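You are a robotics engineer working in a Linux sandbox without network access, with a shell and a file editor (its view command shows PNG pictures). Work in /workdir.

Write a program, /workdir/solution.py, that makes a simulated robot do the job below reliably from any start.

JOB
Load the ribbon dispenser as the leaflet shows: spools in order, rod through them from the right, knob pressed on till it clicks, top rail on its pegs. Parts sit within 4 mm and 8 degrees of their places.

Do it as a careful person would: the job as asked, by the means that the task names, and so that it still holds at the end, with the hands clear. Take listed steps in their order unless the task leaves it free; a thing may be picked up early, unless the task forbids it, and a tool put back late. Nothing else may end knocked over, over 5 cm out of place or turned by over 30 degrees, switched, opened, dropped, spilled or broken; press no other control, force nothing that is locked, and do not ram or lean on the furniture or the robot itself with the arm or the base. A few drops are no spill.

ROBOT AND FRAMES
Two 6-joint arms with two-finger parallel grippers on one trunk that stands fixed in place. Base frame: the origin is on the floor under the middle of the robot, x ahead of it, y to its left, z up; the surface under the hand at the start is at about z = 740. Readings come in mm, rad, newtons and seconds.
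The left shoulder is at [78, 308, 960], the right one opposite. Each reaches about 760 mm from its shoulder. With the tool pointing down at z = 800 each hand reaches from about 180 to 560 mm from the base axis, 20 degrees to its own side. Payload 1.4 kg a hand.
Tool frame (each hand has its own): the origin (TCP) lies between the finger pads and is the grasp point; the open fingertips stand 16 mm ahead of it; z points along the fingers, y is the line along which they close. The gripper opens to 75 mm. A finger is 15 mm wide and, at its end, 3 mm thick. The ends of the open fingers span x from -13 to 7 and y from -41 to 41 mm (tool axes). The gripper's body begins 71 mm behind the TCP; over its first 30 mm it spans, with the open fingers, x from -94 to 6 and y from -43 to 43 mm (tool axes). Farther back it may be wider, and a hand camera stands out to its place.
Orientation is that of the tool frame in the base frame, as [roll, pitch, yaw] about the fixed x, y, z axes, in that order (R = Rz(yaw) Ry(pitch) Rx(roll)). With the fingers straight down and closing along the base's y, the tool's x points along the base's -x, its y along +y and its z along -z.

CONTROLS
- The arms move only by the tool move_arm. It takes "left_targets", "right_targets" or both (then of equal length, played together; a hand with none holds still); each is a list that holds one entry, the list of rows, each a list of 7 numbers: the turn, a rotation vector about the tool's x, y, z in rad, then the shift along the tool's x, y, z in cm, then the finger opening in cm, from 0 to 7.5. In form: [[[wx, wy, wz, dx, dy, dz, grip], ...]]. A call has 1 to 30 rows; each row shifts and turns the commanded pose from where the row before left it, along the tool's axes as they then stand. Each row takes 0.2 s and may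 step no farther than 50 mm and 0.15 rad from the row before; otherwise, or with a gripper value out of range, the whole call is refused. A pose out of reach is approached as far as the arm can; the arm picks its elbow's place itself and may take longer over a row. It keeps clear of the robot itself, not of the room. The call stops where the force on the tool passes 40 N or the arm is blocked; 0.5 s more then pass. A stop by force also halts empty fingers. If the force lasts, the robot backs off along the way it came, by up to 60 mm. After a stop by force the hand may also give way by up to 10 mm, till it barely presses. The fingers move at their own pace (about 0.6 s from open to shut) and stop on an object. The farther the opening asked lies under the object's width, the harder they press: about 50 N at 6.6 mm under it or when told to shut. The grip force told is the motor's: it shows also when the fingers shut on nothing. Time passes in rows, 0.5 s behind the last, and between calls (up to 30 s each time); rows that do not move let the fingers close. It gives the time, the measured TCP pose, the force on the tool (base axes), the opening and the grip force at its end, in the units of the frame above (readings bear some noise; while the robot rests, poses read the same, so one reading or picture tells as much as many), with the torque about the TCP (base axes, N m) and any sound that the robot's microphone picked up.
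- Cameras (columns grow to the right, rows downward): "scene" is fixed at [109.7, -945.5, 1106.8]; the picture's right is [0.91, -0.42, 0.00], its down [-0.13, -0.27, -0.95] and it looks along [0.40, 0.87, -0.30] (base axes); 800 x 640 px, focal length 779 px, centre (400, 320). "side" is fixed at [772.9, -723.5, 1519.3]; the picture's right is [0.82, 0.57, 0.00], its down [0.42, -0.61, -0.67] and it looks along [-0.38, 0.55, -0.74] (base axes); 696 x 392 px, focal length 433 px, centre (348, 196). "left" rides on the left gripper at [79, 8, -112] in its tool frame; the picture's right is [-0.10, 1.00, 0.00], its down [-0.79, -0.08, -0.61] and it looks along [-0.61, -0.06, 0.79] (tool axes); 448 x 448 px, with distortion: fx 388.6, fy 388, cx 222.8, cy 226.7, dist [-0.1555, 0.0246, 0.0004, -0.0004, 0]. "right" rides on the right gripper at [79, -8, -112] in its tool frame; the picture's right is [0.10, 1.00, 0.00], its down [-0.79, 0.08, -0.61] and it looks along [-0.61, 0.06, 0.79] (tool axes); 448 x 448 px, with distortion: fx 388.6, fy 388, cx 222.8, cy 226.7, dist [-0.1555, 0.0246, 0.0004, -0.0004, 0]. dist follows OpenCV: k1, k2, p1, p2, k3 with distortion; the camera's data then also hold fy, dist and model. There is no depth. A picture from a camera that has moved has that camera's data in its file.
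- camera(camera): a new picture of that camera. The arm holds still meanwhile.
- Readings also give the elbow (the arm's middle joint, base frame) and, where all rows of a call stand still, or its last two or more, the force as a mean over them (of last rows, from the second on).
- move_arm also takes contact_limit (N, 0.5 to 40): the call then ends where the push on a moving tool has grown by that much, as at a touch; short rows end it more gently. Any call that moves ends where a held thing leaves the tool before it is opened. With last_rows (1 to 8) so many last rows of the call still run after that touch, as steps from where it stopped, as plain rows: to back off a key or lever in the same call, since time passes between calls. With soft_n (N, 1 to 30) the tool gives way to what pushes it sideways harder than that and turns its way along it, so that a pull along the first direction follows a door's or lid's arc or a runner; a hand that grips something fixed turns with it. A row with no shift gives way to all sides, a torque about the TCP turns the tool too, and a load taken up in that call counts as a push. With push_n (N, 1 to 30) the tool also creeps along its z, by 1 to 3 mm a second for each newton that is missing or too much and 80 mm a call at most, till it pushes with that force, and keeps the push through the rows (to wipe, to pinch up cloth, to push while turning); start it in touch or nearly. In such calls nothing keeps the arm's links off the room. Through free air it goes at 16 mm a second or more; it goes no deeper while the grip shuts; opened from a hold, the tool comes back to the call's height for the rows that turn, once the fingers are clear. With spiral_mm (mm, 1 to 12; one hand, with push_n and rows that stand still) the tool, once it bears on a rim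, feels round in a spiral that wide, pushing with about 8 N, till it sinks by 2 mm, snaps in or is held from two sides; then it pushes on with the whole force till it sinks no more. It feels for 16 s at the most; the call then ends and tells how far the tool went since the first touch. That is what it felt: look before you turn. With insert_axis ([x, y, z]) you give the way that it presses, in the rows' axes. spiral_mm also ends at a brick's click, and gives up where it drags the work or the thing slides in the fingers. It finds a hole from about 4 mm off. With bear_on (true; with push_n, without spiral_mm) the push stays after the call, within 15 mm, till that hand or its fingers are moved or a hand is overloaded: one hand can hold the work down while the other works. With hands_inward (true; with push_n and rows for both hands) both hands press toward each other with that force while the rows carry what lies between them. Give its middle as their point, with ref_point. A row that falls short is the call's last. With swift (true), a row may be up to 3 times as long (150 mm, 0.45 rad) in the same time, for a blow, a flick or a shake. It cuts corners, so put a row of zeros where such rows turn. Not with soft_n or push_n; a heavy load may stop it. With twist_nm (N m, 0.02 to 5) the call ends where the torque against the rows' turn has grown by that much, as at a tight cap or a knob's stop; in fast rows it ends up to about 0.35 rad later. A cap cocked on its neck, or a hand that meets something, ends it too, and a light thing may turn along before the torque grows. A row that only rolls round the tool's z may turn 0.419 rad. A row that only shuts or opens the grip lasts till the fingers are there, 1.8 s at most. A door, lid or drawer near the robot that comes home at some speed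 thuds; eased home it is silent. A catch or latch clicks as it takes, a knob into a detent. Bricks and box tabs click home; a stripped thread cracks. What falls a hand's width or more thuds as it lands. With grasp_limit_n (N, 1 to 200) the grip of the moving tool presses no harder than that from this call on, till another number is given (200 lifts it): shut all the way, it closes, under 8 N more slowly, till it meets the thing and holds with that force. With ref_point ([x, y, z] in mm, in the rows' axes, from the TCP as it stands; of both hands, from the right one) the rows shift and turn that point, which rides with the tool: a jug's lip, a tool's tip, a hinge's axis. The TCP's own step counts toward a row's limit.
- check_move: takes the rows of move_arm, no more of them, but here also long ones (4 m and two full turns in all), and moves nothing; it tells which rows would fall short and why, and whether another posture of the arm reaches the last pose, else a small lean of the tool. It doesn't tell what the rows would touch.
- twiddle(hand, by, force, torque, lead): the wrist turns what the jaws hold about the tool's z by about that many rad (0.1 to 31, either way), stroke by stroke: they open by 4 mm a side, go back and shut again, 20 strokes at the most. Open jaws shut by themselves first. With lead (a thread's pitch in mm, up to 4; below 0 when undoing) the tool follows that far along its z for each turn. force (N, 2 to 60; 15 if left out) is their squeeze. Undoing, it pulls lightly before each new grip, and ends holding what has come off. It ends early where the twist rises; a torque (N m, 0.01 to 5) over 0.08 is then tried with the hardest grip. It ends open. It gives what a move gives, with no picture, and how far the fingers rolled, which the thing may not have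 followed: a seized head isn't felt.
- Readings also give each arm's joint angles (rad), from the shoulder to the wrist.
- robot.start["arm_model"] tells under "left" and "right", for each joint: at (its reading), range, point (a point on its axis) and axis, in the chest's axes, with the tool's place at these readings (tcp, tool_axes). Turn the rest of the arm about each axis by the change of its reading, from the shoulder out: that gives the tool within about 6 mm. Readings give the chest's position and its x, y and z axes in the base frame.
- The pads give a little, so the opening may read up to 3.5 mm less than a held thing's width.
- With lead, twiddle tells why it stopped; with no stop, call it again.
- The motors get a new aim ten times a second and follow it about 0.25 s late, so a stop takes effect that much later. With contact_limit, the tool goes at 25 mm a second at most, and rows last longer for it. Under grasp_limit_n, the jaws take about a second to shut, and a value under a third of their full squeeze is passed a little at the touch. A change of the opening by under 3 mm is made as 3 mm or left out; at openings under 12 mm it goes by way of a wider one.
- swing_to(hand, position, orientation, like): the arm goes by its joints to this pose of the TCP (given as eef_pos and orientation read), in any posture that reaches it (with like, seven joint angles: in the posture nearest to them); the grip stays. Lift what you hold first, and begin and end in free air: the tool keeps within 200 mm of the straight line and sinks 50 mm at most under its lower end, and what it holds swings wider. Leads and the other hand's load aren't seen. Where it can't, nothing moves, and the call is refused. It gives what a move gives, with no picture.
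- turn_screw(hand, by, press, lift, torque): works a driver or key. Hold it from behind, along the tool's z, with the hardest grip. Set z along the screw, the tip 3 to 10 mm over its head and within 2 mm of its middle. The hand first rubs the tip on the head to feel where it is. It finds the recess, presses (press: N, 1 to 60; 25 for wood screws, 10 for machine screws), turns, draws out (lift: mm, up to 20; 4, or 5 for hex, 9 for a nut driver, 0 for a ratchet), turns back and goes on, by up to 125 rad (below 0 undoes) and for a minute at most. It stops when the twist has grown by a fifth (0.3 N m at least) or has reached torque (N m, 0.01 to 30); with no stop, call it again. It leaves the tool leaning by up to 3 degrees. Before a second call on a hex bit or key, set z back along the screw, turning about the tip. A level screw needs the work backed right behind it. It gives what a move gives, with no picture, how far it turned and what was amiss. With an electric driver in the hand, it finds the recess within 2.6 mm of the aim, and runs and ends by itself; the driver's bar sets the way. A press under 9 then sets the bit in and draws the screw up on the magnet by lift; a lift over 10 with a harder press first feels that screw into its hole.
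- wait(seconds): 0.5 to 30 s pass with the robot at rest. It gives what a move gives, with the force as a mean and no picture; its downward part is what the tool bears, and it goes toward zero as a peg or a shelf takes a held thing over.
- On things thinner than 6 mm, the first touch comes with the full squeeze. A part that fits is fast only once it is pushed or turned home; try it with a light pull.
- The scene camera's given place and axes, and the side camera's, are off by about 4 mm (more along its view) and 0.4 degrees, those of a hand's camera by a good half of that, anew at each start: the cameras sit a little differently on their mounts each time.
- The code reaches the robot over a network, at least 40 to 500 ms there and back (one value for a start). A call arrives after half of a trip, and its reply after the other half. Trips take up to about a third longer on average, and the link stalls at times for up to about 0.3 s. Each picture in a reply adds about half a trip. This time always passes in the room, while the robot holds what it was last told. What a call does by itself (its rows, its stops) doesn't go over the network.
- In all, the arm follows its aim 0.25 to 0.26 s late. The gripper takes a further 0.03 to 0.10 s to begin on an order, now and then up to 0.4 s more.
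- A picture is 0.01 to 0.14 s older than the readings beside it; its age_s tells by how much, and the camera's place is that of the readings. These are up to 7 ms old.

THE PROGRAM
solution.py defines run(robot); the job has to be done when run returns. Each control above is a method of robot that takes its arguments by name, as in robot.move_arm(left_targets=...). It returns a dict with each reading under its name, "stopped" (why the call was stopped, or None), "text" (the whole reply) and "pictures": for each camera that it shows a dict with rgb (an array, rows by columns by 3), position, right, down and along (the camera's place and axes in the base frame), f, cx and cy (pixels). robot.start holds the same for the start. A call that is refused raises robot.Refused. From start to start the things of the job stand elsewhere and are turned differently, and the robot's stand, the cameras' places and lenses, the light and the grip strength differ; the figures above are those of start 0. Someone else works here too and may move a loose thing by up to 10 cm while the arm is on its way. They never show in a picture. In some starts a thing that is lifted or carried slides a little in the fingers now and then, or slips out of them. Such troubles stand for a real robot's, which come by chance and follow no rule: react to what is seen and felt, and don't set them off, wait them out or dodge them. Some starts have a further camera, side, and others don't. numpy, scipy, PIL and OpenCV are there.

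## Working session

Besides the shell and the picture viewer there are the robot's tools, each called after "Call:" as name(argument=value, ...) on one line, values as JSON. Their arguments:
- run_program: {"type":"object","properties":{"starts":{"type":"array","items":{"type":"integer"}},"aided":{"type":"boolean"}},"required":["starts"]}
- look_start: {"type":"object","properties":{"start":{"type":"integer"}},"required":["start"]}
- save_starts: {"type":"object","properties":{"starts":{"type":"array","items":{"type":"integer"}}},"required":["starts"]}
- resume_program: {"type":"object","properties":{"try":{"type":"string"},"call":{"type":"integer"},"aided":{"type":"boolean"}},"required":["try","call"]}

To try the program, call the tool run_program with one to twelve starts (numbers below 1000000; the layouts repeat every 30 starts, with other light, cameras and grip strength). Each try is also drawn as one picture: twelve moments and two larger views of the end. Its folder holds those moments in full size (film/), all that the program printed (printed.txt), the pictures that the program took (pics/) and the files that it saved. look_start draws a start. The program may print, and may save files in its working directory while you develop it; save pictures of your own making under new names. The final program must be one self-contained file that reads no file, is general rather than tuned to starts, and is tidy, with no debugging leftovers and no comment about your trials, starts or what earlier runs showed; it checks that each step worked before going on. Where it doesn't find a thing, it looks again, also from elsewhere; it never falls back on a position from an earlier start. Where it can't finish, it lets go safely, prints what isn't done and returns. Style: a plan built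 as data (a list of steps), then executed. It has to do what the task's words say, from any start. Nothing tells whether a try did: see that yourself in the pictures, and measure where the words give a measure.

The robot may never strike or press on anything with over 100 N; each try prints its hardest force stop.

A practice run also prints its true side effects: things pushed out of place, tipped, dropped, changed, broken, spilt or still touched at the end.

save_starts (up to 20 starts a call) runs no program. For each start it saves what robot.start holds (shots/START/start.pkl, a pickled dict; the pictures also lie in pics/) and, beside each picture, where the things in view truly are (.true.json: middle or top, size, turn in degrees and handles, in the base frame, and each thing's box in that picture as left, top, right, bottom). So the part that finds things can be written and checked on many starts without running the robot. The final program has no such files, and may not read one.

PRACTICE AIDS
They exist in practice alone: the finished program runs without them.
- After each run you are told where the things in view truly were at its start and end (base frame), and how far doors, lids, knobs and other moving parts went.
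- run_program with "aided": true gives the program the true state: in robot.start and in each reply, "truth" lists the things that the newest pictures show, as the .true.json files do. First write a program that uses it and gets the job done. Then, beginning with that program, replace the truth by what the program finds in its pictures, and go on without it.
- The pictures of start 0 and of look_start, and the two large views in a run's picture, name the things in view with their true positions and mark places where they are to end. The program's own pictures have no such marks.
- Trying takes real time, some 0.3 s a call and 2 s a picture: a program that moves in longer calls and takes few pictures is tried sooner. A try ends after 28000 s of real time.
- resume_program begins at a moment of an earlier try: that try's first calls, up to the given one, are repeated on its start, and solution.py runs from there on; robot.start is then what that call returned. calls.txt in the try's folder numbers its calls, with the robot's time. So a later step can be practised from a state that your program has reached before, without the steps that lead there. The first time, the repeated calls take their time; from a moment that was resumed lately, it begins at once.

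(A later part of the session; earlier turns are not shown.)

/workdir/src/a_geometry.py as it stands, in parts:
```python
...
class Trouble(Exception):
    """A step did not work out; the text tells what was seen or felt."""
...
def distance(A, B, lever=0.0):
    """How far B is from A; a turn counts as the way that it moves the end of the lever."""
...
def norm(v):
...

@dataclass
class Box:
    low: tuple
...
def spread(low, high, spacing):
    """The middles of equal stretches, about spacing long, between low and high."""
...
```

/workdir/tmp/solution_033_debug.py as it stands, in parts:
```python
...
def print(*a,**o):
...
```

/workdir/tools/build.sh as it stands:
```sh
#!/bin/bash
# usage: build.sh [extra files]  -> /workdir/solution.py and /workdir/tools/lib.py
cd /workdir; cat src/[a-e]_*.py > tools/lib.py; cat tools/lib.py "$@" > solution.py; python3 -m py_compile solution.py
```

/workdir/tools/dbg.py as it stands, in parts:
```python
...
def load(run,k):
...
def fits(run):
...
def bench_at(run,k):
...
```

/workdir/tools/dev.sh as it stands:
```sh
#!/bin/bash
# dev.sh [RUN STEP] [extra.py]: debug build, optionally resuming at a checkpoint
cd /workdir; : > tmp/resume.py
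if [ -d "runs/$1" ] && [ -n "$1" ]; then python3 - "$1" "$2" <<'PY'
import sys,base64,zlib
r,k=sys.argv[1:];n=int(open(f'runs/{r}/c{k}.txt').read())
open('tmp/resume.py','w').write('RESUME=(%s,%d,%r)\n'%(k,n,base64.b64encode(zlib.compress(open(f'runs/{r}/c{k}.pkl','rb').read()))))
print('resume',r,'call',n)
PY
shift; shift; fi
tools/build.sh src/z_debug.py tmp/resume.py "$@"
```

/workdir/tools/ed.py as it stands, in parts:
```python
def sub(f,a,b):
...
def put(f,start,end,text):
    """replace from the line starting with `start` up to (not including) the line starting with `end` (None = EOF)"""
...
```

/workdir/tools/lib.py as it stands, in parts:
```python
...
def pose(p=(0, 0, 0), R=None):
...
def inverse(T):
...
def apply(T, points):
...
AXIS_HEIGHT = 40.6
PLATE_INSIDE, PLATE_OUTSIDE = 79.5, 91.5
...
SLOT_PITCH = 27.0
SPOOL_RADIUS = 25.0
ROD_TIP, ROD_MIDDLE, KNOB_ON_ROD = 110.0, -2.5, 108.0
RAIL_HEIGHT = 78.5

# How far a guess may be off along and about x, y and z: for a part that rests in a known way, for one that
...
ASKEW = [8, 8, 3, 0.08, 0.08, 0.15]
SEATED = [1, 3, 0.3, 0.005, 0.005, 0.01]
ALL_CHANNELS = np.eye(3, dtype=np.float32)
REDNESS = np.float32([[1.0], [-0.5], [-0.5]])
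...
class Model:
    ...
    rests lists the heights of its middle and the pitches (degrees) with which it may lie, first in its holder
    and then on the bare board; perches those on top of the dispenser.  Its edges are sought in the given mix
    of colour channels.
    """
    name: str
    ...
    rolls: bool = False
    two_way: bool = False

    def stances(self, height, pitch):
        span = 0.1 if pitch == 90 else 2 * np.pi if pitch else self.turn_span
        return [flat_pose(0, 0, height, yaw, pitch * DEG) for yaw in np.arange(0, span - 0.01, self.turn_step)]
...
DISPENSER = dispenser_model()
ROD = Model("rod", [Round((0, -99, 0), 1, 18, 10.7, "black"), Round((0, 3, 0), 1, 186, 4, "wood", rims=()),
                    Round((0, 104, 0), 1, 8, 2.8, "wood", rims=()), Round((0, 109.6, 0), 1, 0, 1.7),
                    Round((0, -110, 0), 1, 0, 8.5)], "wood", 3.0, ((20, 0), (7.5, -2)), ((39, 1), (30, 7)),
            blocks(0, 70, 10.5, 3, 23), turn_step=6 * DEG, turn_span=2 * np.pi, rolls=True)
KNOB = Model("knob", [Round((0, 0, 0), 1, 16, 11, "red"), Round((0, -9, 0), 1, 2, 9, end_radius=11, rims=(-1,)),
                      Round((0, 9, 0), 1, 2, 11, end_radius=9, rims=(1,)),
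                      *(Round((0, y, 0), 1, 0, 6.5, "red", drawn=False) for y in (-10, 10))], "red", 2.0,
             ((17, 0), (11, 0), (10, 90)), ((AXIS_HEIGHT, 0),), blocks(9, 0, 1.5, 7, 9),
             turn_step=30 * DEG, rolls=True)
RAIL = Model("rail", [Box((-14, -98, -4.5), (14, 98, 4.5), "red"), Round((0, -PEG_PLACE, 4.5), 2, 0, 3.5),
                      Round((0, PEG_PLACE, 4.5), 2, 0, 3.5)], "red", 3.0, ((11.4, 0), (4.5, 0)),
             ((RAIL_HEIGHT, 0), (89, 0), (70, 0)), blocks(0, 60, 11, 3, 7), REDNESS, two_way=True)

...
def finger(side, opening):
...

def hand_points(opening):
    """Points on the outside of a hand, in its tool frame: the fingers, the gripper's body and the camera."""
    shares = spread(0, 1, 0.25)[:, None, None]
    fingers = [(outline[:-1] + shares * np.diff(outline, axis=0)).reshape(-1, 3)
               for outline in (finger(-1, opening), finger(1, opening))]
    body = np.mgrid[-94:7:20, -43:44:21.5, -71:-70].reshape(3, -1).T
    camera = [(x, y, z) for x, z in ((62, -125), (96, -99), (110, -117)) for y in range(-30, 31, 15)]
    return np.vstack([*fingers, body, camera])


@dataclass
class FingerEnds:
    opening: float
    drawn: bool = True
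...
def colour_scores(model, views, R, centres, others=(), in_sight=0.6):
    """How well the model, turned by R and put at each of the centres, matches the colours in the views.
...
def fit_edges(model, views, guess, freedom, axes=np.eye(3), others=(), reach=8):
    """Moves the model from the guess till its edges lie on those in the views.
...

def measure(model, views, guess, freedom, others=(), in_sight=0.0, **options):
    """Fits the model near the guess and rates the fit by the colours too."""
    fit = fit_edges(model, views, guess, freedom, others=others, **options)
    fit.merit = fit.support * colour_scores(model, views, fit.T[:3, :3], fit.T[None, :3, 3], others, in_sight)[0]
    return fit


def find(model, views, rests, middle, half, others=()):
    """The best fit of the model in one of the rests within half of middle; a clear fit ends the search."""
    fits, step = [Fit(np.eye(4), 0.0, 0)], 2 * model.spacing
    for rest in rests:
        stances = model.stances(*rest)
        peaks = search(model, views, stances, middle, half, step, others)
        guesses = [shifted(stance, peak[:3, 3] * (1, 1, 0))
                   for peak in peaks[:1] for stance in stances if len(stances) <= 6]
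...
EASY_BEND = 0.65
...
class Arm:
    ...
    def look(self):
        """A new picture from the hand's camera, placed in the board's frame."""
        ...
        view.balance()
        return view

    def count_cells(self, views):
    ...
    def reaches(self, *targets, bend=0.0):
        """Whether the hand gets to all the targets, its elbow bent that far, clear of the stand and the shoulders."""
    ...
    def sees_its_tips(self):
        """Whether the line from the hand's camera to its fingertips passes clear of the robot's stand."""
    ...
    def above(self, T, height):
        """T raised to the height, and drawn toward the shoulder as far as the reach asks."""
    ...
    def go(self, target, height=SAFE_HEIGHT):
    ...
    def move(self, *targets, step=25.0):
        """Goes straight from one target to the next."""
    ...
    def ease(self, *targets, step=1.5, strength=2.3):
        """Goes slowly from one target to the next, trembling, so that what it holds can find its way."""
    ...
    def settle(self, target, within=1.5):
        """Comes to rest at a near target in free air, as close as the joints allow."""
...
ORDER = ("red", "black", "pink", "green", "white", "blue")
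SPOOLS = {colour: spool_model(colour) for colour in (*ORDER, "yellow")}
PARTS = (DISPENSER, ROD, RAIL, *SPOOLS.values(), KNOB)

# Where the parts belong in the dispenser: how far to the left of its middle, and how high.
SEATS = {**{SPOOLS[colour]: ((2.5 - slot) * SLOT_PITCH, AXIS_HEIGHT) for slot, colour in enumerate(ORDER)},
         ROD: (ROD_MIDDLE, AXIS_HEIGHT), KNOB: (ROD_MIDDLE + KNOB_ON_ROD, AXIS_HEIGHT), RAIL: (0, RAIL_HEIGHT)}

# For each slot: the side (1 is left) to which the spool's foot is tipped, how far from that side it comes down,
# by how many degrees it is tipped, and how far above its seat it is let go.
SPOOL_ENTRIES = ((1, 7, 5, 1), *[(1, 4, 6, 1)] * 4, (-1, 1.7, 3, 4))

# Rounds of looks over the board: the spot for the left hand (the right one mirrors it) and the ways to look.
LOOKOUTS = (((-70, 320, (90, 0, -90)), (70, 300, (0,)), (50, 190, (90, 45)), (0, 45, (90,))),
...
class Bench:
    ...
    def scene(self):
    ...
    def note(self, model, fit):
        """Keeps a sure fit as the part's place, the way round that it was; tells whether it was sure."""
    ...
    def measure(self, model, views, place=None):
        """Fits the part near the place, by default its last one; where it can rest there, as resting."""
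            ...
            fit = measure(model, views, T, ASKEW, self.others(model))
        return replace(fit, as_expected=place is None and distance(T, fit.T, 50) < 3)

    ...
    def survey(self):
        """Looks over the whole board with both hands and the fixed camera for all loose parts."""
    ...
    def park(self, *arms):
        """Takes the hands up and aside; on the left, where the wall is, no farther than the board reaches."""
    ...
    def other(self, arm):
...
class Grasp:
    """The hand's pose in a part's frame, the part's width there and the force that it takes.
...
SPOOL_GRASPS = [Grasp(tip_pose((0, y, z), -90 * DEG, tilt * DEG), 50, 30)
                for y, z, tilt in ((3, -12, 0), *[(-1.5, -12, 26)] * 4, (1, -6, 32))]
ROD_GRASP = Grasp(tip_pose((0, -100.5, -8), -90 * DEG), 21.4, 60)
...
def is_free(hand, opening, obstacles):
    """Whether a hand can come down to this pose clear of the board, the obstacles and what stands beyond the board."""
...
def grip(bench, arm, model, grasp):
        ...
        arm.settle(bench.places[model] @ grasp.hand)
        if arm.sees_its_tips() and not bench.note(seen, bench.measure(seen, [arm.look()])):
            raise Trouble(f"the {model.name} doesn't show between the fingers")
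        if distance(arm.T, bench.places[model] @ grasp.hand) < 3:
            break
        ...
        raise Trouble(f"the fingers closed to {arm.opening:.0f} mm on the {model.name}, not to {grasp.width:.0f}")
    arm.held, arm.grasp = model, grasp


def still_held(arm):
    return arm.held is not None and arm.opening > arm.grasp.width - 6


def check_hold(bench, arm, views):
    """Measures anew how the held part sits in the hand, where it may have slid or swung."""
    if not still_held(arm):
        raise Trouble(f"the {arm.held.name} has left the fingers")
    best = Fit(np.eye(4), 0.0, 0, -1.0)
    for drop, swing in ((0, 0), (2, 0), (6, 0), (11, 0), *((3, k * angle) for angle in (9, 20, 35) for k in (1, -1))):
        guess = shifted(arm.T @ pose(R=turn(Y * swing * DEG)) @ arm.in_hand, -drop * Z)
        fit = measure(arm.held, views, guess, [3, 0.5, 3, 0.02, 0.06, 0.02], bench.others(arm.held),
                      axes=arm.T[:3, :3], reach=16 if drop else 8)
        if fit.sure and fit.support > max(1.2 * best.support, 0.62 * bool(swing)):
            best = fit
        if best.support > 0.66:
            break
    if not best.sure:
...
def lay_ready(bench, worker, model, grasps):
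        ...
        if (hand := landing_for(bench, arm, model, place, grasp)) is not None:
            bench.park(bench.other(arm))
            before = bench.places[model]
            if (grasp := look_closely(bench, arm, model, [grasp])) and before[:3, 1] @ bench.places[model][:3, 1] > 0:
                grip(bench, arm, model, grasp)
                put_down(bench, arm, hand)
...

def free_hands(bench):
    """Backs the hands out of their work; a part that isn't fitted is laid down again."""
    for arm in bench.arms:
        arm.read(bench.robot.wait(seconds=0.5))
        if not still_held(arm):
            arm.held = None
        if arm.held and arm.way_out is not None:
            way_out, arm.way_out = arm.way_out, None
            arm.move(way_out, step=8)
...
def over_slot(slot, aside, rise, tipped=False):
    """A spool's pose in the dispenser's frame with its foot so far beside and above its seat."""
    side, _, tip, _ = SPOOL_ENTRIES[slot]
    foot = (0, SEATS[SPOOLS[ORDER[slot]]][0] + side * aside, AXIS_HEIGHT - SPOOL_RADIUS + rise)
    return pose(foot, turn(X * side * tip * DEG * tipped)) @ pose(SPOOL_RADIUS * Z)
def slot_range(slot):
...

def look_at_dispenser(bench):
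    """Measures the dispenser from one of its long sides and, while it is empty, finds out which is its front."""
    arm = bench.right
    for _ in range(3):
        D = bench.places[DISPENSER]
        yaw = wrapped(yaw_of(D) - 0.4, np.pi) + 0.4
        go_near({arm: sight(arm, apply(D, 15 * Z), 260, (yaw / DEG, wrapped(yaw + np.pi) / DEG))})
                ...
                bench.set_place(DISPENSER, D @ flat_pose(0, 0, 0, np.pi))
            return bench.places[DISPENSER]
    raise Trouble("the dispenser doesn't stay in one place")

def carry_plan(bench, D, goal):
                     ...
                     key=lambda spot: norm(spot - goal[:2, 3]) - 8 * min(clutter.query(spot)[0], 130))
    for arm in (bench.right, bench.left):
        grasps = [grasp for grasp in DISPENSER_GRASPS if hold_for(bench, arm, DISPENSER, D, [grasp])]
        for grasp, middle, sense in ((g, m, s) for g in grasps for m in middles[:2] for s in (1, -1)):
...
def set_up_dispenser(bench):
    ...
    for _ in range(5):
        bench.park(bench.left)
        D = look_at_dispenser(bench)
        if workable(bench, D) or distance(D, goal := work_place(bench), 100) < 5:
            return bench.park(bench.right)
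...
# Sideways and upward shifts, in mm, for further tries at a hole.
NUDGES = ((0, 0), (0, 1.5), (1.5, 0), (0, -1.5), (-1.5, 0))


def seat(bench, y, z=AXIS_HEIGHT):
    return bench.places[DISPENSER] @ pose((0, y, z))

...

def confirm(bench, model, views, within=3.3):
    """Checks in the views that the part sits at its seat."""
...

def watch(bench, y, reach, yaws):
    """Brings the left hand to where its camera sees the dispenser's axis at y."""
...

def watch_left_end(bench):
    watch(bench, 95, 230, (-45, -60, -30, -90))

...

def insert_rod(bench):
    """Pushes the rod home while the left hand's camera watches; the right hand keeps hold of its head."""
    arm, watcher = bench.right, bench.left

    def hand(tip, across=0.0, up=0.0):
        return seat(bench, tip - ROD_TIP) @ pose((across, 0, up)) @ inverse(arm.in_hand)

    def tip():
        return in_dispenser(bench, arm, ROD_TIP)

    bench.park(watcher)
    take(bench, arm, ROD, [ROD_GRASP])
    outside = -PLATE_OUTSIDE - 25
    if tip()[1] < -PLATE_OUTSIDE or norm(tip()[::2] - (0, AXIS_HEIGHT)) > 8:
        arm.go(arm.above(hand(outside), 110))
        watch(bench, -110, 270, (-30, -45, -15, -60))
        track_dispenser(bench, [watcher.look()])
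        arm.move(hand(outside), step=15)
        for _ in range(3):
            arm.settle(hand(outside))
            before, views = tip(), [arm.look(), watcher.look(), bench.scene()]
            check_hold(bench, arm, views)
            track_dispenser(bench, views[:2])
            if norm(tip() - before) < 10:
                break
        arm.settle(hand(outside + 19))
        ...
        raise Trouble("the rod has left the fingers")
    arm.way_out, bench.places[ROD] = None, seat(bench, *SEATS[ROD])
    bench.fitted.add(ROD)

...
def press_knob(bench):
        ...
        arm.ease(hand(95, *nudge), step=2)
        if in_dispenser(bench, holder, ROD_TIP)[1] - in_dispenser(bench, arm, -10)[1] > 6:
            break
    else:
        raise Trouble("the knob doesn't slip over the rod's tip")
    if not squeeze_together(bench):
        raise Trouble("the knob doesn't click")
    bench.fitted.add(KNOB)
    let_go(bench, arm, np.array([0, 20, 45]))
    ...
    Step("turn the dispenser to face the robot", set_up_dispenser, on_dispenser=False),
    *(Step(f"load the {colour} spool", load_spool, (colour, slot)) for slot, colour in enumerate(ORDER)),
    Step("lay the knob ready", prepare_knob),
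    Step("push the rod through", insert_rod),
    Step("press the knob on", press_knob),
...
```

```bash
cd /workdir/tools; cat > /tmp/v6.py <<'E'
from dbg import *
import sys,glob
from multiprocessing import Pool
def job(run):
    F=fits(run);out=[];seen=set();last={}
    b=bench_at(run,3);M={m.name:m for m in PARTS}
    for i,(n,vs,T,s,m) in enumerate(F):
        if s>0.55:last[n]=T
        if n in('rod','rail') and s>0.5 and (n,tuple(vs)) not in seen:
            seen.add((n,tuple(vs)));views=[load(run,k) for k in vs]
            others=[(M[k].shapes,P) for k,P in last.items() if k!=n]
            if n=='rod' and 'dispenser' in last and abs(apply(inverse(last['dispenser']),T[:3,3])[1])<150 and T[2,3]>30:
                others=[(DISPENSER.shapes,last['dispenser'])]+[(SPOOLS[c].shapes,last['dispenser']@pose((0,*SEATS[SPOOLS[c]]))) for c in ORDER]
            r=[]
            for sl in (0,-21,-14,-7,7,14,21):
                f=measure(M[n],views,T@pose(sl*Y),[3,3,1,.01,.01,.02],others);r.append((f.support,f.merit,(inverse(T)@f.T)[1,3],f.points))
            r=np.array(r);far=np.abs(r[:,2]-r[0,2])>2.5
            if far.any():
                k=np.where(far)[0][r[far,0].argmax()]
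                out.append('%s %s v%d/%d base %.2f %.2f n%d | rival %+.1f %.2f %.2f n%d | ratio %.2f %.2f'%(run[4:],n,vs[-1],len(vs),r[0,0],r[0,1],r[0,3],r[k,2],r[k,0],r[k,1],r[k,3],r[k,0]/r[0,0],r[k,1]/max(r[0,1],1e-3)))
    return out
if __name__=='__main__':
    runs=[os.path.basename(p) for p in sorted(glob.glob('/workdir/runs/03[34]_*'))] if (os:=__import__('os')) else 0
    with Pool(6) as p:L=sum(p.map(job,runs),[])
    open('/tmp/slides.txt','w').write('\n'.join(L));print(len(L))
E
nproc; time PYTHONPATH=.:$PYTHONPATH OMP_NUM_THREADS=1 python3 /tmp/v6.py; awk '$(NF-1)>0.97' /tmp/slides.txt | head -70
```

```text
2
394
start203 rail v60/1 base 0.93 0.84 n182 | rival +15.1 0.92 0.80 n167 | ratio 0.98 0.96
start203 rail v61/1 base 0.85 0.77 n185 | rival -6.4 0.99 0.94 n178 | ratio 1.17 1.23
start203 rail v62/1 base 0.79 0.71 n128 | rival -6.9 1.00 0.95 n122 | ratio 1.27 1.34
start203 rail v63/1 base 0.94 0.85 n109 | rival +7.0 0.98 0.88 n104 | ratio 1.04 1.03
start203 rail v64/1 base 0.87 0.78 n119 | rival +14.0 0.97 0.88 n103 | ratio 1.11 1.13
start233 rail v61/1 base 1.00 0.88 n110 | rival +7.0 1.00 0.92 n103 | ratio 1.00 1.04
start233 rail v62/1 base 1.00 0.91 n109 | rival +7.0 1.00 0.92 n103 | ratio 1.00 1.01
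start233 rail v63/1 base 0.98 0.87 n113 | rival +7.0 1.00 0.91 n101 | ratio 1.02 1.05
start233 rail v78/1 base 0.99 0.90 n119 | rival +14.0 1.00 0.92 n103 | ratio 1.01 1.03
start71 rail v57/1 base 1.00 0.90 n113 | rival +7.0 1.00 0.93 n102 | ratio 1.00 1.04
start72 rail v57/1 base 1.00 0.88 n62 | rival +7.0 1.00 0.92 n52 | ratio 1.00 1.05
start73 rail v73/1 base 1.00 0.89 n93 | rival +7.0 1.00 0.92 n88 | ratio 1.00 1.03
start73 rail v79/2 base 0.92 0.81 n328 | rival +4.5 0.90 0.79 n324 | ratio 0.98 0.97
start74 rail v66/1 base 0.97 0.88 n113 | rival +7.0 1.00 0.91 n103 | ratio 1.03 1.04
start76 rail v60/1 base 0.99 0.90 n116 | rival +7.0 1.00 0.92 n103 | ratio 1.01 1.03
start77 rail v57/1 base 0.99 0.89 n116 | rival +7.0 1.00 0.93 n105 | ratio 1.01 1.04
start78 rail v70/1 base 1.00 0.91 n97 | rival +7.0 1.00 0.94 n99 | ratio 1.00 1.03
start79 rail v56/1 base 1.00 0.91 n109 | rival +7.0 1.00 0.91 n101 | ratio 1.00 1.00
start81 rail v70/1 base 1.00 0.92 n99 | rival +7.0 1.00 0.94 n98 | ratio 1.00 1.02
start99 rail v84/1 base 0.98 0.87 n59 | rival -14.0 0.98 0.84 n52 | ratio 1.00 0.96
start1020 rail v126/1 base 1.00 0.89 n116 | rival +7.0 1.00 0.92 n105 | ratio 1.00 1.03
start1022 rail v77/1 base 1.00 0.89 n121 | rival +6.2 1.00 0.93 n109 | ratio 1.00 1.05
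start1025 rail v75/1 base 1.00 0.90 n119 | rival +14.0 1.00 0.90 n104 | ratio 1.00 1.00
start1028 rod v91/9 base 0.68 0.34 n624 | rival -16.1 0.86 0.75 n590 | ratio 1.28 2.21
start1028 rail v115/1 base 1.00 0.92 n99 | rival -14.0 1.00 0.88 n97 | ratio 1.00 0.96
start1032 rail v132/1 base 1.00 0.91 n69 | rival +7.0 1.00 0.92 n63 | ratio 1.00 1.00
start1033 rod v64/9 base 0.54 0.28 n524 | rival -19.9 0.58 0.20 n543 | ratio 1.08 0.73
start1033 rail v96/1 base 1.00 0.89 n109 | rival +7.0 1.00 0.94 n99 | ratio 1.00 1.05
start1033 rail v106/1 base 0.83 0.70 n175 | rival -6.3 0.85 0.77 n171 | ratio 1.03 1.10
start1033 rail v107/1 base 0.89 0.76 n157 | rival +14.0 0.92 0.76 n155 | ratio 1.03 1.00
start1033 rail v108/1 base 0.90 0.73 n105 | rival +7.0 0.96 0.77 n99 | ratio 1.07 1.05
start1033 rail v110/2 base 0.50 0.35 n309 | rival -7.8 0.50 0.37 n325 | ratio 0.99 1.06
start1033 rail v121/1 base 1.00 0.91 n106 | rival +7.0 1.00 0.93 n99 | ratio 1.00 1.03
start1041 rod v67/9 base 0.68 0.31 n632 | rival -16.1 0.87 0.76 n581 | ratio 1.28 2.47
start1041 rod v68/1 base 0.70 0.50 n80 | rival -15.9 0.84 0.76 n91 | ratio 1.19 1.51
start1041 rod v69/1 base 0.65 0.50 n85 | rival -18.5 0.79 0.68 n94 | ratio 1.22 1.36
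start1041 rod v73/3 base 0.55 0.40 n390 | rival -16.2 0.75 0.63 n412 | ratio 1.37 1.58
start1046 rod v66/9 base 0.52 0.37 n689 | rival -6.1 0.52 0.36 n699 | ratio 1.01 0.99
start1046 rail v117/1 base 1.00 0.90 n113 | rival +7.0 1.00 0.92 n101 | ratio 1.00 1.02
real	3m15.190s
user	6m14.635s
sys	0m2.255s
```

```bash
cd /workdir; cp -r src tmp/src_034; sed -n '/^def distance/,/^def /p' src/a_geometry.py; cd tools; cat > /tmp/e1.py <<'E'
from ed import *
# long parts: slid hypotheses
sub('b','''    and then on the bare board; perches those on top of the dispenser.  Its edges are sought in the given mix
    of colour channels.
''','''    and then on the bare board; perches those on top of the dispenser.  Its edges are sought in the given mix
    of colour channels.  A long part fits fairly well anywhere along its axis, so it is also tried at the slides.
''')
sub('b','''    two_way: bool = False

''','''    two_way: bool = False
    slides: tuple = ()

''')
sub('b','''turn_span=2 * np.pi, rolls=True)
KNOB''','''turn_span=2 * np.pi, rolls=True, slides=SLIDES)
KNOB''')
sub('b','''REDNESS, two_way=True)''','''REDNESS, two_way=True,
             slides=SLIDES)''')
sub('b','''ALL_CHANNELS = np.eye''','''SLIDES = (-16, -7, 7, 16)
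ALL_CHANNELS = np.eye''')
put('b','def measure(','def find(','''def measure(model, views, guess, freedom, others=(), in_sight=0.0, **options):
    """Fits the model near the guess and rates the fit by the colours too."""
    def rated(start):
        fit = fit_edges(model, views, start, freedom, others=others, **options)
        fit.merit = fit.support * colour_scores(model, views, fit.T[:3, :3], fit.T[None, :3, 3], others, in_sight)[0]
        return fit

    first = rated(guess)
    slid = [rated(first.T @ pose(slide * Y)) for slide in model.slides if first.support > 0.45 and first.merit < 0.8]
    better = [fit for fit in slid if fit.sure and fit.merit > 1.2 * first.merit and fit.points > 0.7 * first.points]
    return max([first, *better], key=lambda fit: fit.merit)


''')
put('b','def hand_points(','@dataclass\nclass FingerEnds','''def hand_points(opening):
    """Points on the outside of a hand, in its tool frame: the fingers, the gripper's body, the wrist, the camera."""
    shares = spread(0, 1, 0.25)[:, None, None]
    fingers = [(outline[:-1] + shares * np.diff(outline, axis=0)).reshape(-1, 3)
               for outline in (finger(-1, opening), finger(1, opening))]
    body = np.mgrid[-94:7:10, -43:44:21.5, -71:-70].reshape(3, -1).T
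    wrist = [(32 * np.cos(angle) - 45, 32 * np.sin(angle), z) for angle in np.arange(8) * np.pi / 4
             for z in range(-85, -190, -11)]
    camera = [(x, y, z) for x, z in ((62, -125), (79, -112), (96, -99), (110, -117)) for y in range(-30, 31, 10)]
    return np.vstack([*fingers, body, wrist, camera])


''')
# spools
sub('d','''PARTS = (DISPENSER''','''LOAD = [SPOOLS[colour] for colour in ORDER]
PARTS = (DISPENSER''')
sub('d','''SEATS = {**{SPOOLS[colour]: ((2.5 - slot) * SLOT_PITCH, AXIS_HEIGHT) for slot, colour in enumerate(ORDER)},''',
'''SEATS = {**{spool: ((2.5 - slot) * SLOT_PITCH, AXIS_HEIGHT) for slot, spool in enumerate(LOAD)},''')
put('d','# For each slot: the side','# Rounds of looks','''# For each slot: the side (1 is left) to which the spool's foot is tipped, how far from that side it comes down
# above the end plates and below their tops, by how many degrees it is tipped, and how far above its seat it is let go.
SPOOL_ENTRIES = ((1, 7, 7, 5, 1), *[(1, 4, 4, 6, 1)] * 4, (-1, 7, 1.2, 3, 4))

''')
sub('d','''        return replace(fit, as_expected=''','''        if model in LOAD and any(distance(fit.T, seat(self, *SEATS[other])) < 19 for other in self.fitted & {*LOAD}):
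            fit.merit = 0.0
        return replace(fit, as_expected=''')
sub('d','''        if arm.sees_its_tips() and not bench.note(seen, bench.measure(seen, [arm.look()])):
            raise Trouble(f"the {model.name} doesn't show between the fingers")
''','''        if arm.sees_its_tips() and (fit := bench.measure(seen, [arm.look()])).points >= 35:
            if not bench.note(seen, fit):
                raise Trouble(f"the {model.name} doesn't show between the fingers")
''')
sub('d','''    arm.held, arm.grasp = model, grasp

''','''    arm.held, arm.grasp = model, grasp
    if model is ROD and ROD not in bench.fitted:
        draw_rod_clear(bench, arm)


def rod_hand(bench, arm, tip, across=0.0, up=0.0):
    """The hand's pose that has the held rod on the dispenser's axis, with its tip so far to the left."""
    return seat(bench, tip - ROD_TIP) @ pose((across, 0, up)) @ inverse(arm.in_hand)


def draw_rod_clear(bench, arm):
    """A rod that sticks in the dispenser can't be lifted; it is levelled and drawn out."""
    x, y, z = in_dispenser(bench, arm, ROD_TIP)
    if y > -PLATE_OUTSIDE - 3 and norm([x, z - AXIS_HEIGHT]) < 20:
        arm.way_out = rod_hand(bench, arm, ROD_OUTSIDE)
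        arm.ease(rod_hand(bench, arm, y), step=3)
        arm.move(arm.way_out, step=8)
        arm.way_out = None

''')
sub('b','''ROD_TIP, ROD_MIDDLE, KNOB_ON_ROD = 110.0, -2.5, 108.0
''','''ROD_TIP, ROD_MIDDLE, KNOB_ON_ROD = 110.0, -2.5, 108.0
ROD_OUTSIDE = -PLATE_OUTSIDE - 25
''')
sub('d','''        if arm.held and arm.way_out is not None:
''','''        if arm.held not in (None, *bench.fitted) and arm.way_out is not None:
''')
sub('d','''            bench.park(bench.other(arm))
            grasp = Grasp(inverse(arm.in_hand)''','''            bench.park(bench.other(arm))
            with suppress(Trouble):
                check_hold(bench, arm, [arm.look(), bench.scene()])
            grasp = Grasp(inverse(arm.in_hand)''')
sub('d','''    side, _, tip, _ = SPOOL_ENTRIES[slot]
    foot = (0, SEATS[SPOOLS[ORDER[slot]]][0]''','''    side, _, _, tip, _ = SPOOL_ENTRIES[slot]
    foot = (0, SEATS[LOAD[slot]][0]''')
sub('d','''    """Measures the dispenser from one of its long sides and, while it is empty, finds out which is its front."""''',
'''    """Measures the dispenser in a view of one of its long sides, and gives that view.

    While it is empty, the lettering tells which side is its front.
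    """''')
sub('d','''            return bench.places[DISPENSER]
    raise Trouble("the dispenser doesn't stay''','''            return view
    raise Trouble("the dispenser doesn't stay''')
sub('d','''    arm = bench.right
    for _ in range(3):
        D = bench''','''    arm = bench.right
    bench.park(bench.left)
    for _ in range(3):
        D = bench''')
sub('d','''        bench.park(bench.left)
        D = look_at_dispenser(bench)
''','''        look_at_dispenser(bench)
        D = bench.places[DISPENSER]
''')
put('d','def confirm(','def watch(','''def sits(bench, model, views, within):
    """Whether the views show the part at its seat; by that it counts as fitted or not."""
    place = seat(bench, *SEATS[model])
    freedom = ASKEW if model is RAIL else SEATED
    fit = measure(model, views, place, freedom, bench.others(model), axes=place[:3, :3])
    bench.fitted.discard(model)
    if bench.note(model, fit) and is_seated(bench, model, within):
        bench.fitted.add(model)
    return model in bench.fitted


def confirm(bench, model, views, within=3.3):
    if not sits(bench, model, views, within):
        raise Trouble(f"the {model.name} doesn't sit in its place")


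def clear_up_spools(bench):
    """Looks from the front, where all slots show well, at the spools that may or may not sit in theirs."""
    doubtful = [spool for spool in LOAD
                if spool not in bench.fitted and distance(bench.places[spool], seat(bench, *SEATS[spool])) < 12]
    if doubtful:
        view = look_at_dispenser(bench)
        for spool in doubtful:
            sits(bench, spool, [view], 4.5)


def load_spool(bench, slot):
    """Lowers the spool tipped, so that one flange dips into the slot first and leads it in along the divider."""
    arm, spool = bench.left, LOAD[slot]
    _, wide, close, _, drop = SPOOL_ENTRIES[slot]

    def hand(*place):
        return bench.places[DISPENSER] @ over_slot(slot, *place) @ lean @ inverse(arm.in_hand)

    def rise():
        return in_dispenser(bench, arm)[2] - AXIS_HEIGHT

    clear_up_spools(bench)
    if spool in bench.fitted:
        return
    bench.park(bench.right)
    take(bench, arm, spool, [SPOOL_GRASPS[slot]])
    for lean in map(rolled, (0, 8, -8, 15)):
        range_of_hand = [bench.places[DISPENSER] @ T @ lean @ inverse(arm.in_hand) for T in slot_range(slot)]
        if arm.reaches(*range_of_hand, bend=EASY_BEND):
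            break
    arm.go(hand(-wide, 65))
    arm.way_out = arm.T
    for nudge in (0, 1.5, -1.5):
        check_hold(bench, arm, [view := arm.look()])
        track_dispenser(bench, [view])
        if not is_free(hand(0, drop + 2), arm.opening + 8, bench.others(spool)):
            raise Trouble(f"the {spool.name} has swung round in the fingers")
        arm.settle(hand(-wide, 63))
        arm.ease(hand(-wide, 54), hand(-close, 52), hand(-close, 30), step=5)
        if rise() < 38:
            arm.settle(hand(-1.5, 20, True))
            arm.ease(*(hand(aside + nudge, height, True) for aside, height in SPOOL_DIP), step=1.2)
        if rise() < 10:
            break
        arm.ease(hand(-close, max(rise(), 22)), hand(-close, 65), hand(-wide, 65), step=6)
    else:
        raise Trouble(f"the {spool.name} doesn't go down into its slot")
    arm.ease(hand(0, drop), step=4)
    let_go(bench, arm, np.array([0, -2 if slot == 0 else 0, 45]))
    track_dispenser(bench, [view := arm.look()])
    sits(bench, spool, [view], 4.5)
    clear_up_spools(bench)
    if spool not in bench.fitted:
        raise Trouble(f"the {spool.name} doesn't sit in its place")


def check_spools(bench):
    """Sees to it that all spools sit in their slots before the rod locks them in."""
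    for slot in range(len(LOAD)):
        load_spool(bench, slot)
    view = look_at_dispenser(bench)
    if amiss := [spool.name for spool in LOAD if not sits(bench, spool, [view], 4.5)]:
        raise Trouble("not in place: " + ", ".join(amiss))


''')
sub('d','''NUDGES = ((0, 0), (0, 1.5), (1.5, 0), (0, -1.5), (-1.5, 0))
''','''NUDGES = ((0, 0), (0, 1.5), (1.5, 0), (0, -1.5), (-1.5, 0))

# The way of a tipped spool's foot into its slot: how far beside its seat, and how far above.
SPOOL_DIP = ((1.8, 16.5), (1.8, 11.5), (-2.2, 10), (-1, 6))
''')
sub('b','''SEATED = [1, 3, 0.3, 0.005, 0.005, 0.01]''','''SEATED = [1, 3, 0.3, 0.005, 0.005, 0.05]''')
put('d','def insert_rod(','    watch_left_end(bench)\n    for depth','''def insert_rod(bench):
    """Pushes the rod home while the left hand's camera watches; the right hand keeps hold of its head."""
    arm, watcher = bench.right, bench.left
    hand = partial(rod_hand, bench, arm)

    def tip():
        return in_dispenser(bench, arm, ROD_TIP)

    bench.park(watcher)
    take(bench, arm, ROD, [ROD_GRASP])
    if ROD not in bench.fitted:
        arm.go(arm.above(hand(ROD_OUTSIDE), 110))
        watch(bench, -110, 270, (-30, -45, -15, -60))
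        track_dispenser(bench, [watcher.look()])
        arm.move(hand(ROD_OUTSIDE), step=15)
        for _ in range(3):
            arm.settle(hand(ROD_OUTSIDE))
            before, views = tip(), [arm.look(), watcher.look(), bench.scene()]
            check_hold(bench, arm, views)
            track_dispenser(bench, views[:2])
            if norm(tip() - before) < 10:
                break
        arm.settle(hand(ROD_OUTSIDE + 19))
    arm.way_out = hand(ROD_OUTSIDE)
''')
sub('d','''    arm.way_out, bench.places[ROD] = None, seat(bench, *SEATS[ROD])
''','''    bench.places[ROD] = seat(bench, *SEATS[ROD])
''')
sub('d','''        if in_dispenser(bench, holder, ROD_TIP)[1] - in_dispenser(bench, arm, -10)[1] > 6:
            break
    else:
        raise Trouble("the knob doesn't slip over the rod's tip")
    if not squeeze_together(bench):
        raise Trouble("the knob doesn't click")
''','''        if over_tip := in_dispenser(bench, holder, ROD_TIP)[1] - in_dispenser(bench, arm, -10)[1] > 6:
            break
    if not (over_tip and squeeze_together(bench)):
        bench.fitted.discard(ROD)
        raise Trouble("the knob doesn't click onto the rod")
''')
sub('e','''load_spool, (colour, slot)) for''','''load_spool, (slot,)) for''')
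sub('e','''    Step("push the rod''','''    Step("check the spools", check_spools),
    Step("push the rod''')
sub('e','''        free_hands(bench)
        bench.survey()
''','''        free_hands(bench)
        if step.on_dispenser:
            with suppress(Trouble):
                clear_up_spools(bench)
        bench.survey()
''')
E
PYTHONPATH=.:$PYTHONPATH python3 /tmp/e1.py; head -22 ../src/a_geometry.py; grep -n "SEATED\|confirm(" ../src/*.py; cat fake.py | head -80
```

```text
def distance(A, B, lever=0.0):
    """How far B is from A; a turn counts as the way that it moves the end of the lever."""
    return norm(gap(A, B) * (1, 1, 1, lever, lever, lever))


def yaw_of(T):
"""Loads the ribbon dispenser: six spools, the rod, the knob and the top rail.

All planning is done in the frame of the project board (origin in the middle of its top, x away from the
robot, y to the left, z up; mm and rad).  The grid printed on the board tells the true pose of a hand in
every picture, and the parts are measured by fitting models of them to the same pictures.
"""
from contextlib import suppress
from dataclasses import dataclass, field, replace
from functools import cached_property

import cv2
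import numpy as np
from scipy.spatial import cKDTree
from scipy.spatial.transform import Rotation

X, Y, Z = np.eye(3)
DEG = np.pi / 180


class Trouble(Exception):
    """A step did not work out; the text tells what was seen or felt."""

../src/b_vision.py:23:SEATED = [1, 3, 0.3, 0.005, 0.005, 0.05]
../src/d_job.py:579:    freedom = ASKEW if model is RAIL else SEATED
../src/d_job.py:587:def confirm(bench, model, views, within=3.3):
../src/d_job.py:799:    confirm(bench, RAIL, [view, bench.scene()], 2.5)
../src/d_job.py:811:        confirm(bench, KNOB, [view], 6)
../src/d_job.py:841:        confirm(bench, model, views)
"""kinematic mock: fake.py layouts... [drop=part,x,y,yaw,rest] [rand=seed]"""
import lib
from dbg import *
import traceback
NAMES={'ribbon dispenser':DISPENSER,'spool rod':ROD,'red top rail':RAIL,'red end knob':KNOB,**{c+' satin spool':m for c,m in SPOOLS.items()}}
class Refused(Exception):pass
class V:
    def __init__(s,T):s.T=T;s.eye=T[:3,3]
class Fake:
    Refused=Refused
    def __init__(s,n):
        s.start,th=shot(n);s.B=tpose(th['grey project board'],746);s.world={}
        for k,m in NAMES.items():
            p=apply(inverse(s.B),th[k]['centre'])
            s.world[m]=flat_pose(p[0],p[1],0,np.radians(th[k]['yaw']-th['grey project board']['yaw'])) if m is DISPENSER else flat_pose(*p)
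        s.home=dict(s.world);s.cmd={h:read_pose(s.start,h) for h in('left','right')};s.q={h:np.array(s.start[h+'_joint angles']) for h in s.cmd}
        s.open={h:75. for h in s.cmd};s.held={};s.t=0;s.hits={};s.fitted={};s.drop=None;s.step='';s.near=999;s.calls=0
    def reply(s,stopped=None,text=''):
        r={'stopped':stopped,'text':text}
        for h,T in s.cmd.items():r.update({h+'_eef_pos':T[:3,3],h+'_orientation':Rotation.from_matrix(T[:3,:3]).as_euler('xyz'),h+'_joint angles':s.q[h],h+'_force':[0,0,0],h+'_elbow':[0,0,0],h+'_grip_width':s.open[h]})
        return r
    def hand(s,h):a=s.arms[h];return a.calibration.forward(s.q[h][a.chain.used])[0]
    def wait(s,**k):return s.reply()
    def swing_to(s,**k):return s.reply()
    def move_arm(s,**k):
        s.calls+=1;text=''
        for i in range(len(next(v for n,v in k.items() if 'targ' in n)[0])):
            s.t+=.2
            for h,a in s.arms.items():
                if h+'_targets' not in k:continue
                r=np.array(k[h+'_targets'][0][i]);assert norm(r[3:6])<=5 and norm(r[:3])<=.15 and 0<=r[6]<=7.5
                s.cmd[h]=s.cmd[h]@pose(r[3:6]*10,turn(r[:3]))
                q=solve_joints(a.chain.forward,s.cmd[h],s.q[h][a.chain.used],a.chain.range)
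                if q is None:text+='out of reach\n'
                else:s.q[h][a.chain.used]=q
                T=s.hand(h)
                c=apply(s.cmd[h],HAND_HULL);m=(c[:,0]-np.select([c[:,2]<862,abs(abs(c[:,1])-300)<75],[165,112],50)).min()
                if m<0:s.hits[(s.step,h,'BODY')]=min(round(m),s.hits.get((s.step,h,'BODY'),0))
                if r[6]==0 and h not in s.held and s.open[h]>0:
                    m=min(s.world,key=lambda m:np.linalg.norm(apply(s.world[m],(0,-99,0) if m is ROD else (0,0,20) if m is DISPENSER else 0*Z)-apply(T,10*Z)))
                    s.held[h]=(m,inverse(T)@s.world[m]);s.held[h][1][1,3]=0;s.open[h]=57 if m is DISPENSER else {ROD:21,KNOB:21,RAIL:28}.get(m,49);s.z0=T[2,3]
                elif r[6]>0:
                    if h in s.held:
                        m=s.held.pop(h)[0];W=s.world[m];p=apply(inverse(s.world[DISPENSER]),W[:3,3])
                        if m is DISPENSER:s.world[m]=flat_pose(*W[:2,3],0,yaw_of(W))
                        elif abs(p[0])<5 and abs(p[1])<112 and p[2]>30:
                            y={ROD:-5.5,KNOB:102.5,RAIL:0}.get(m,round((p[1]-13.5)/27)*27+13.5);s.fitted[m]=pose((0,y,78.5 if m is RAIL else 40.6));s.world[m]=s.world[DISPENSER]@s.fitted[m]
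                        else:s.world[m]=flat_pose(*W[:2,3],m.rests[0][0] if distance(W,s.home[m])<6 else m.rests[1][0],np.arctan2(-W[0,1],W[1,1]))
                    s.open[h]=r[6]*10
                if h=='right' and s.open[h]==6 and KNOB in s.fitted:
                    y=apply(inverse(s.world[DISPENSER])@T,(6.3,0,11))
                    if y[2]<50 and y[1]+110>s.fitted[ROD][1,3]:
                        for m,o in((ROD,110),(KNOB,218)):s.fitted[m][1,3]=y[1]+o;s.world[m]=s.world[DISPENSER]@s.fitted[m]
                if s.pressing:text+='heard: snap\n'*(i==0);continue
                skip=[]
                if h in s.held:
                    m,ih=s.held[h];s.world[m]=T@ih;skip=[m]
                    if m is DISPENSER:
                        for p,L in s.fitted.items():s.world[p]=s.world[m]@L
                        skip+=list(s.fitted)
                    elif s.drop and s.drop[0] is m and T[2,3]>s.z0+40:
                        s.world[m]=s.drop[1];s.drop=None;del s.held[h];s.open[h]=0;return s.reply('left the tool')
                    pts=apply(s.world[m],m.surface[0])
                    for o,W in s.world.items():
                        if o in skip or (o is DISPENSER and abs(apply(inverse(W),s.world[m][:3,3])[0])<6) or (m is ROD and o in s.fitted) or (m is KNOB and o is ROD):continue
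                        if inside(pts,o,W):s.hits[(s.step,'held '+m.name,o.name)]=1
                if i%2==0:
                    pts=apply(T,hand_points(s.open[h]+2))
                    if pts[:,2].min()<-2.5:s.hits[(s.step,h,'board')]=round(pts[:,2].min())
                    for o,W in s.world.items():
                        if o not in skip and inside(pts,o,W):s.hits[(s.step,h,o.name)]=s.hits.get((s.step,h,o.name),0)+1
            if i%3==0 and not s.pressing:
                P=[apply(s.hand(h),np.vstack([hand_points(75)[::3],[(-45,0,-z) for z in(100,150,200)]])) for h in s.cmd];d=cKDTree(P[0]).query(P[1])[0].min()
                if d<s.near:s.near=d;s.nearstep=s.step
        return s.reply(text=text)
def inside(p,o,W):
    if np.linalg.norm(p-W[:3,3],axis=1).min()>125:return False
    p=apply(inverse(W),p)
    for sh in o.shapes:
        if isinstance(sh,Box):
```

```bash
cd /workdir/tools; cat > /tmp/e1.py <<'E'
from ed import *
sub('a','import cached_property','import cached_property, partial')
sub('d','''        if model in LOAD and any(distance(fit.T, seat(self, *SEATS[other])) < 19 for other in self.fitted & {*LOAD}):
            fit.merit = 0.0
''','''        taken = [seat(self, *SEATS[spool]) for spool in LOAD if spool in self.fitted - {model}]
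        fit.merit *= not (model in LOAD and any(distance(fit.T, other) < 19 for other in taken))
''')
sub('d','''    for arm in bench.arms:
        if model := arm.held:''','''    for arm in (bench.right, bench.left):
        if model := arm.held:''')
E
PYTHONPATH=.:$PYTHONPATH python3 /tmp/e1.py; ./build.sh; sed -n 80,200p fake.py; cat fake_drop.py
```

```text
        if isinstance(sh,Box):
            if ((p>np.add(sh.low,1.5))&(p<np.add(sh.high,-1.5))).all(1).any():return True
        elif sh.length>4:
            d=np.roll(p-sh.centre,-sh.axis,1)
            if ((abs(d[:,0])<sh.length/2-1.5)&(np.hypot(d[:,1],d[:,2])<sh.radius-1.5)).any():return True
    return False
R=None;VERB=False
def f_measure(m,views,guess,*a,**o):
    W=R.world[m]
    if distance(W,guess)>15:return Fit(guess,0,0)
    ax=W[:3,1]*(np.sign(W[:3,1]@guess[:3,1]) if m.turn_span==np.pi else 1)
    return Fit(pose(W[:3,3],turn(np.cross(guess[:3,1],ax))@guess[:3,:3]),1,100,1) if ax@guess[:3,1]>.9 else Fit(guess,0,0)
def f_find(m,views,rests,mid,half,others=()):
    return Fit(R.world[m],1,100,1) if (abs(R.world[m][:2,3]-mid)<half).all() else Fit(np.eye(4),0,0)
def bearings(b):
    b.board=R.B;b.left,b.right=b.arms=[Arm(R,h,R.B) for h in('left','right')];R.arms={a.name:a for a in b.arms}
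    for a in b.arms:a.calibration.state[3]=0
_sq=lib.squeeze_together
def sq(b):R.pressing=True;r=_sq(b);R.pressing=False;return r
_att=lib.attempt
def att(b,st):R.step=st.name;return _att(b,st)
lib.measure=f_measure;lib.find=f_find;lib.camera_mount=lambda *a:None;lib.log=lambda *a:VERB and print(*a);lib.U=U;lib.FRICTION=np.zeros(6)
lib.Arm.look=lambda s:V(s.T@s.mount);lib.Bench.scene=lambda s:None;lib.squeeze_together=sq;lib.attempt=att
lib.label_shows=lambda v,D:apply(inverse(R.world[DISPENSER]),v.eye)[0]<0
lib.hole_shows=lambda v,F:apply(inverse(R.world[KNOB]),F[:3,3])[1]<0
lib.PLAN[0].action=bearings;lib.Arm.count_cells=lambda *a:None
def trial(n,drop=None,steps=None,setup=None):
    global R
    R=Fake(n);R.pressing=False;R.drop=drop;b=Bench(R);t=time.time()
    if setup:setup(R)
    try:lib.carry_out(b,[lib.PLAN[k] for k in steps] if steps else lib.PLAN)
    except Exception:traceback.print_exc()
    print(n,'t %.0f cpu %.0f'%(R.t,time.time()-t),'fitted',len(R.fitted),'D',R.world[DISPENSER][:2,3].round(),round(yaw_of(R.world[DISPENSER])/DEG),'near %.0f'%R.near,R.nearstep[:12],R.hits or '',flush=True)
    return b
if __name__=='__main__':
    for n in sys.argv[1:]:trial(int(n))
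import fake,lib
from fake import *
rng=np.random.default_rng(int(sys.argv[1]))
for it in range(int(sys.argv[2])):
    n=int(rng.integers(30));m=[SPOOLS[ORDER[rng.integers(6)]],SPOOLS[ORDER[rng.integers(6)]],ROD,KNOB,RAIL][it%5]
    F=Fake(n);h,p=m.rests[1+rng.integers(len(m.rests)-1)]
    if p==90:p*=rng.choice([-1,1])
    things=[(o.shapes,W) for o,W in F.world.items() if o is not m and o is not DISPENSER]+[(o.holder,flat_pose(*W[:2,3],0)) for o,W in F.world.items()]
    b=Bench(F);fake.R=F;fake.bearings(b);b.places=dict(F.world);b.homes=dict(F.world)
    things+=[(DISPENSER.shapes,F.world[DISPENSER] if workable(b,F.world[DISPENSER]) else work_place(b))];tree=cKDTree(points_on(things))
    while True:
        T=flat_pose(*(F.world[m][:2,3]+rng.normal(size=2)*55),h,rng.uniform(-np.pi,np.pi)*(1 if m.rolls and m is not ROD else .3),p*DEG);P=apply(T,points_on([(m.shapes,np.eye(4))]))
        if tree.query(P)[0].min()>4 and (abs(T[:2,3])<BOARD_HALF).all():break
    print(m.name,T[:3,3].round(),'yaw %.0f pitch %d'%(yaw_of(T)/DEG,p),end=' :: ');lib.say=lambda *a:print('|',*[x[-60:] for x in a],end=' ') if 'left the tool' not in a[0] else 0
    trial(n,(m,T))
```

```bash
cd /workdir/tools; export OMP_NUM_THREADS=1; (python3 fake.py $(seq 0 14) > /tmp/f1.txt 2>&1 &); timeout 560 python3 fake.py $(seq 15 29) > /tmp/f2.txt 2>&1; sleep 15; cat /tmp/f1.txt /tmp/f2.txt | cut -c1-220
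```

```text
0 t 504 cpu 10 fitted 9 D [-25.  75.] 0 near 50 push the rod 
1 t 504 cpu 10 fitted 9 D [-10.  60.] 0 near 50 push the rod 
2 t 474 cpu 9 fitted 9 D [ 5. 15.] 0 near 50 push the rod {('find the parts', 'right', 'BODY'): -9}
3 t 486 cpu 9 fitted 9 D [-100.  -15.] 0 near 50 push the rod 
4 t 508 cpu 11 fitted 9 D [-10. -30.] 0 near 50 push the rod 
5 t 486 cpu 9 fitted 9 D [-10.  60.] 0 near 50 push the rod 
6 t 507 cpu 11 fitted 9 D [-25. -30.] 0 near 50 push the rod 
7 t 512 cpu 11 fitted 9 D [-70.  45.] 0 near 50 push the rod 
8 t 505 cpu 11 fitted 9 D [-100.  -15.] 0 near 50 push the rod 
9 t 489 cpu 10 fitted 9 D [-100.   60.] 0 near 50 push the rod 
10 t 486 cpu 9 fitted 9 D [-25. -30.] 0 near 50 push the rod 
11 t 481 cpu 9 fitted 9 D [-25. -30.] 0 near 50 push the rod 
12 t 481 cpu 9 fitted 9 D [-100.  -15.] 0 near 50 push the rod 
13 t 481 cpu 9 fitted 9 D [-85.  60.] 0 near 50 push the rod 
14 t 479 cpu 8 fitted 9 D [-10. -30.] 0 near 50 push the rod 
15 t 504 cpu 10 fitted 9 D [  5. -30.] 0 near 50 push the rod 
16 t 503 cpu 10 fitted 9 D [-25.  75.] 0 near 50 push the rod 
17 t 494 cpu 9 fitted 9 D [ 20. -30.] 0 near 50 push the rod 
18 t 505 cpu 10 fitted 9 D [-10.  30.] 0 near 50 push the rod 
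19 t 474 cpu 9 fitted 9 D [-10.  15.] 0 near 50 push the rod 
20 t 480 cpu 9 fitted 9 D [-10.  60.] 0 near 50 push the rod 
21 t 491 cpu 9 fitted 9 D [-55. -15.] 0 near 50 push the rod 
22 t 498 cpu 11 fitted 9 D [-25.  45.] 0 near 50 push the rod 
23 t 518 cpu 16 fitted 9 D [ 35. -30.] 0 near 50 push the rod 
24 t 504 cpu 11 fitted 9 D [-70. -15.] 0 near 50 push the rod 
25 t 508 cpu 11 fitted 9 D [-10.  30.] 0 near 50 push the rod 
26 t 507 cpu 10 fitted 9 D [5. 0.] 0 near 50 push the rod 
27 t 476 cpu 8 fitted 9 D [-10.  45.] 0 near 50 push the rod 
28 t 506 cpu 10 fitted 9 D [-10. -30.] 0 near 50 push the rod 
29 t 502 cpu 10 fitted 9 D [-55. -15.] 0 near 50 push the rod 
```

```bash
cd /workdir; tools/dev.sh tmp/stage.py; python3 -c "import solution"
```

```text
(no output)
```

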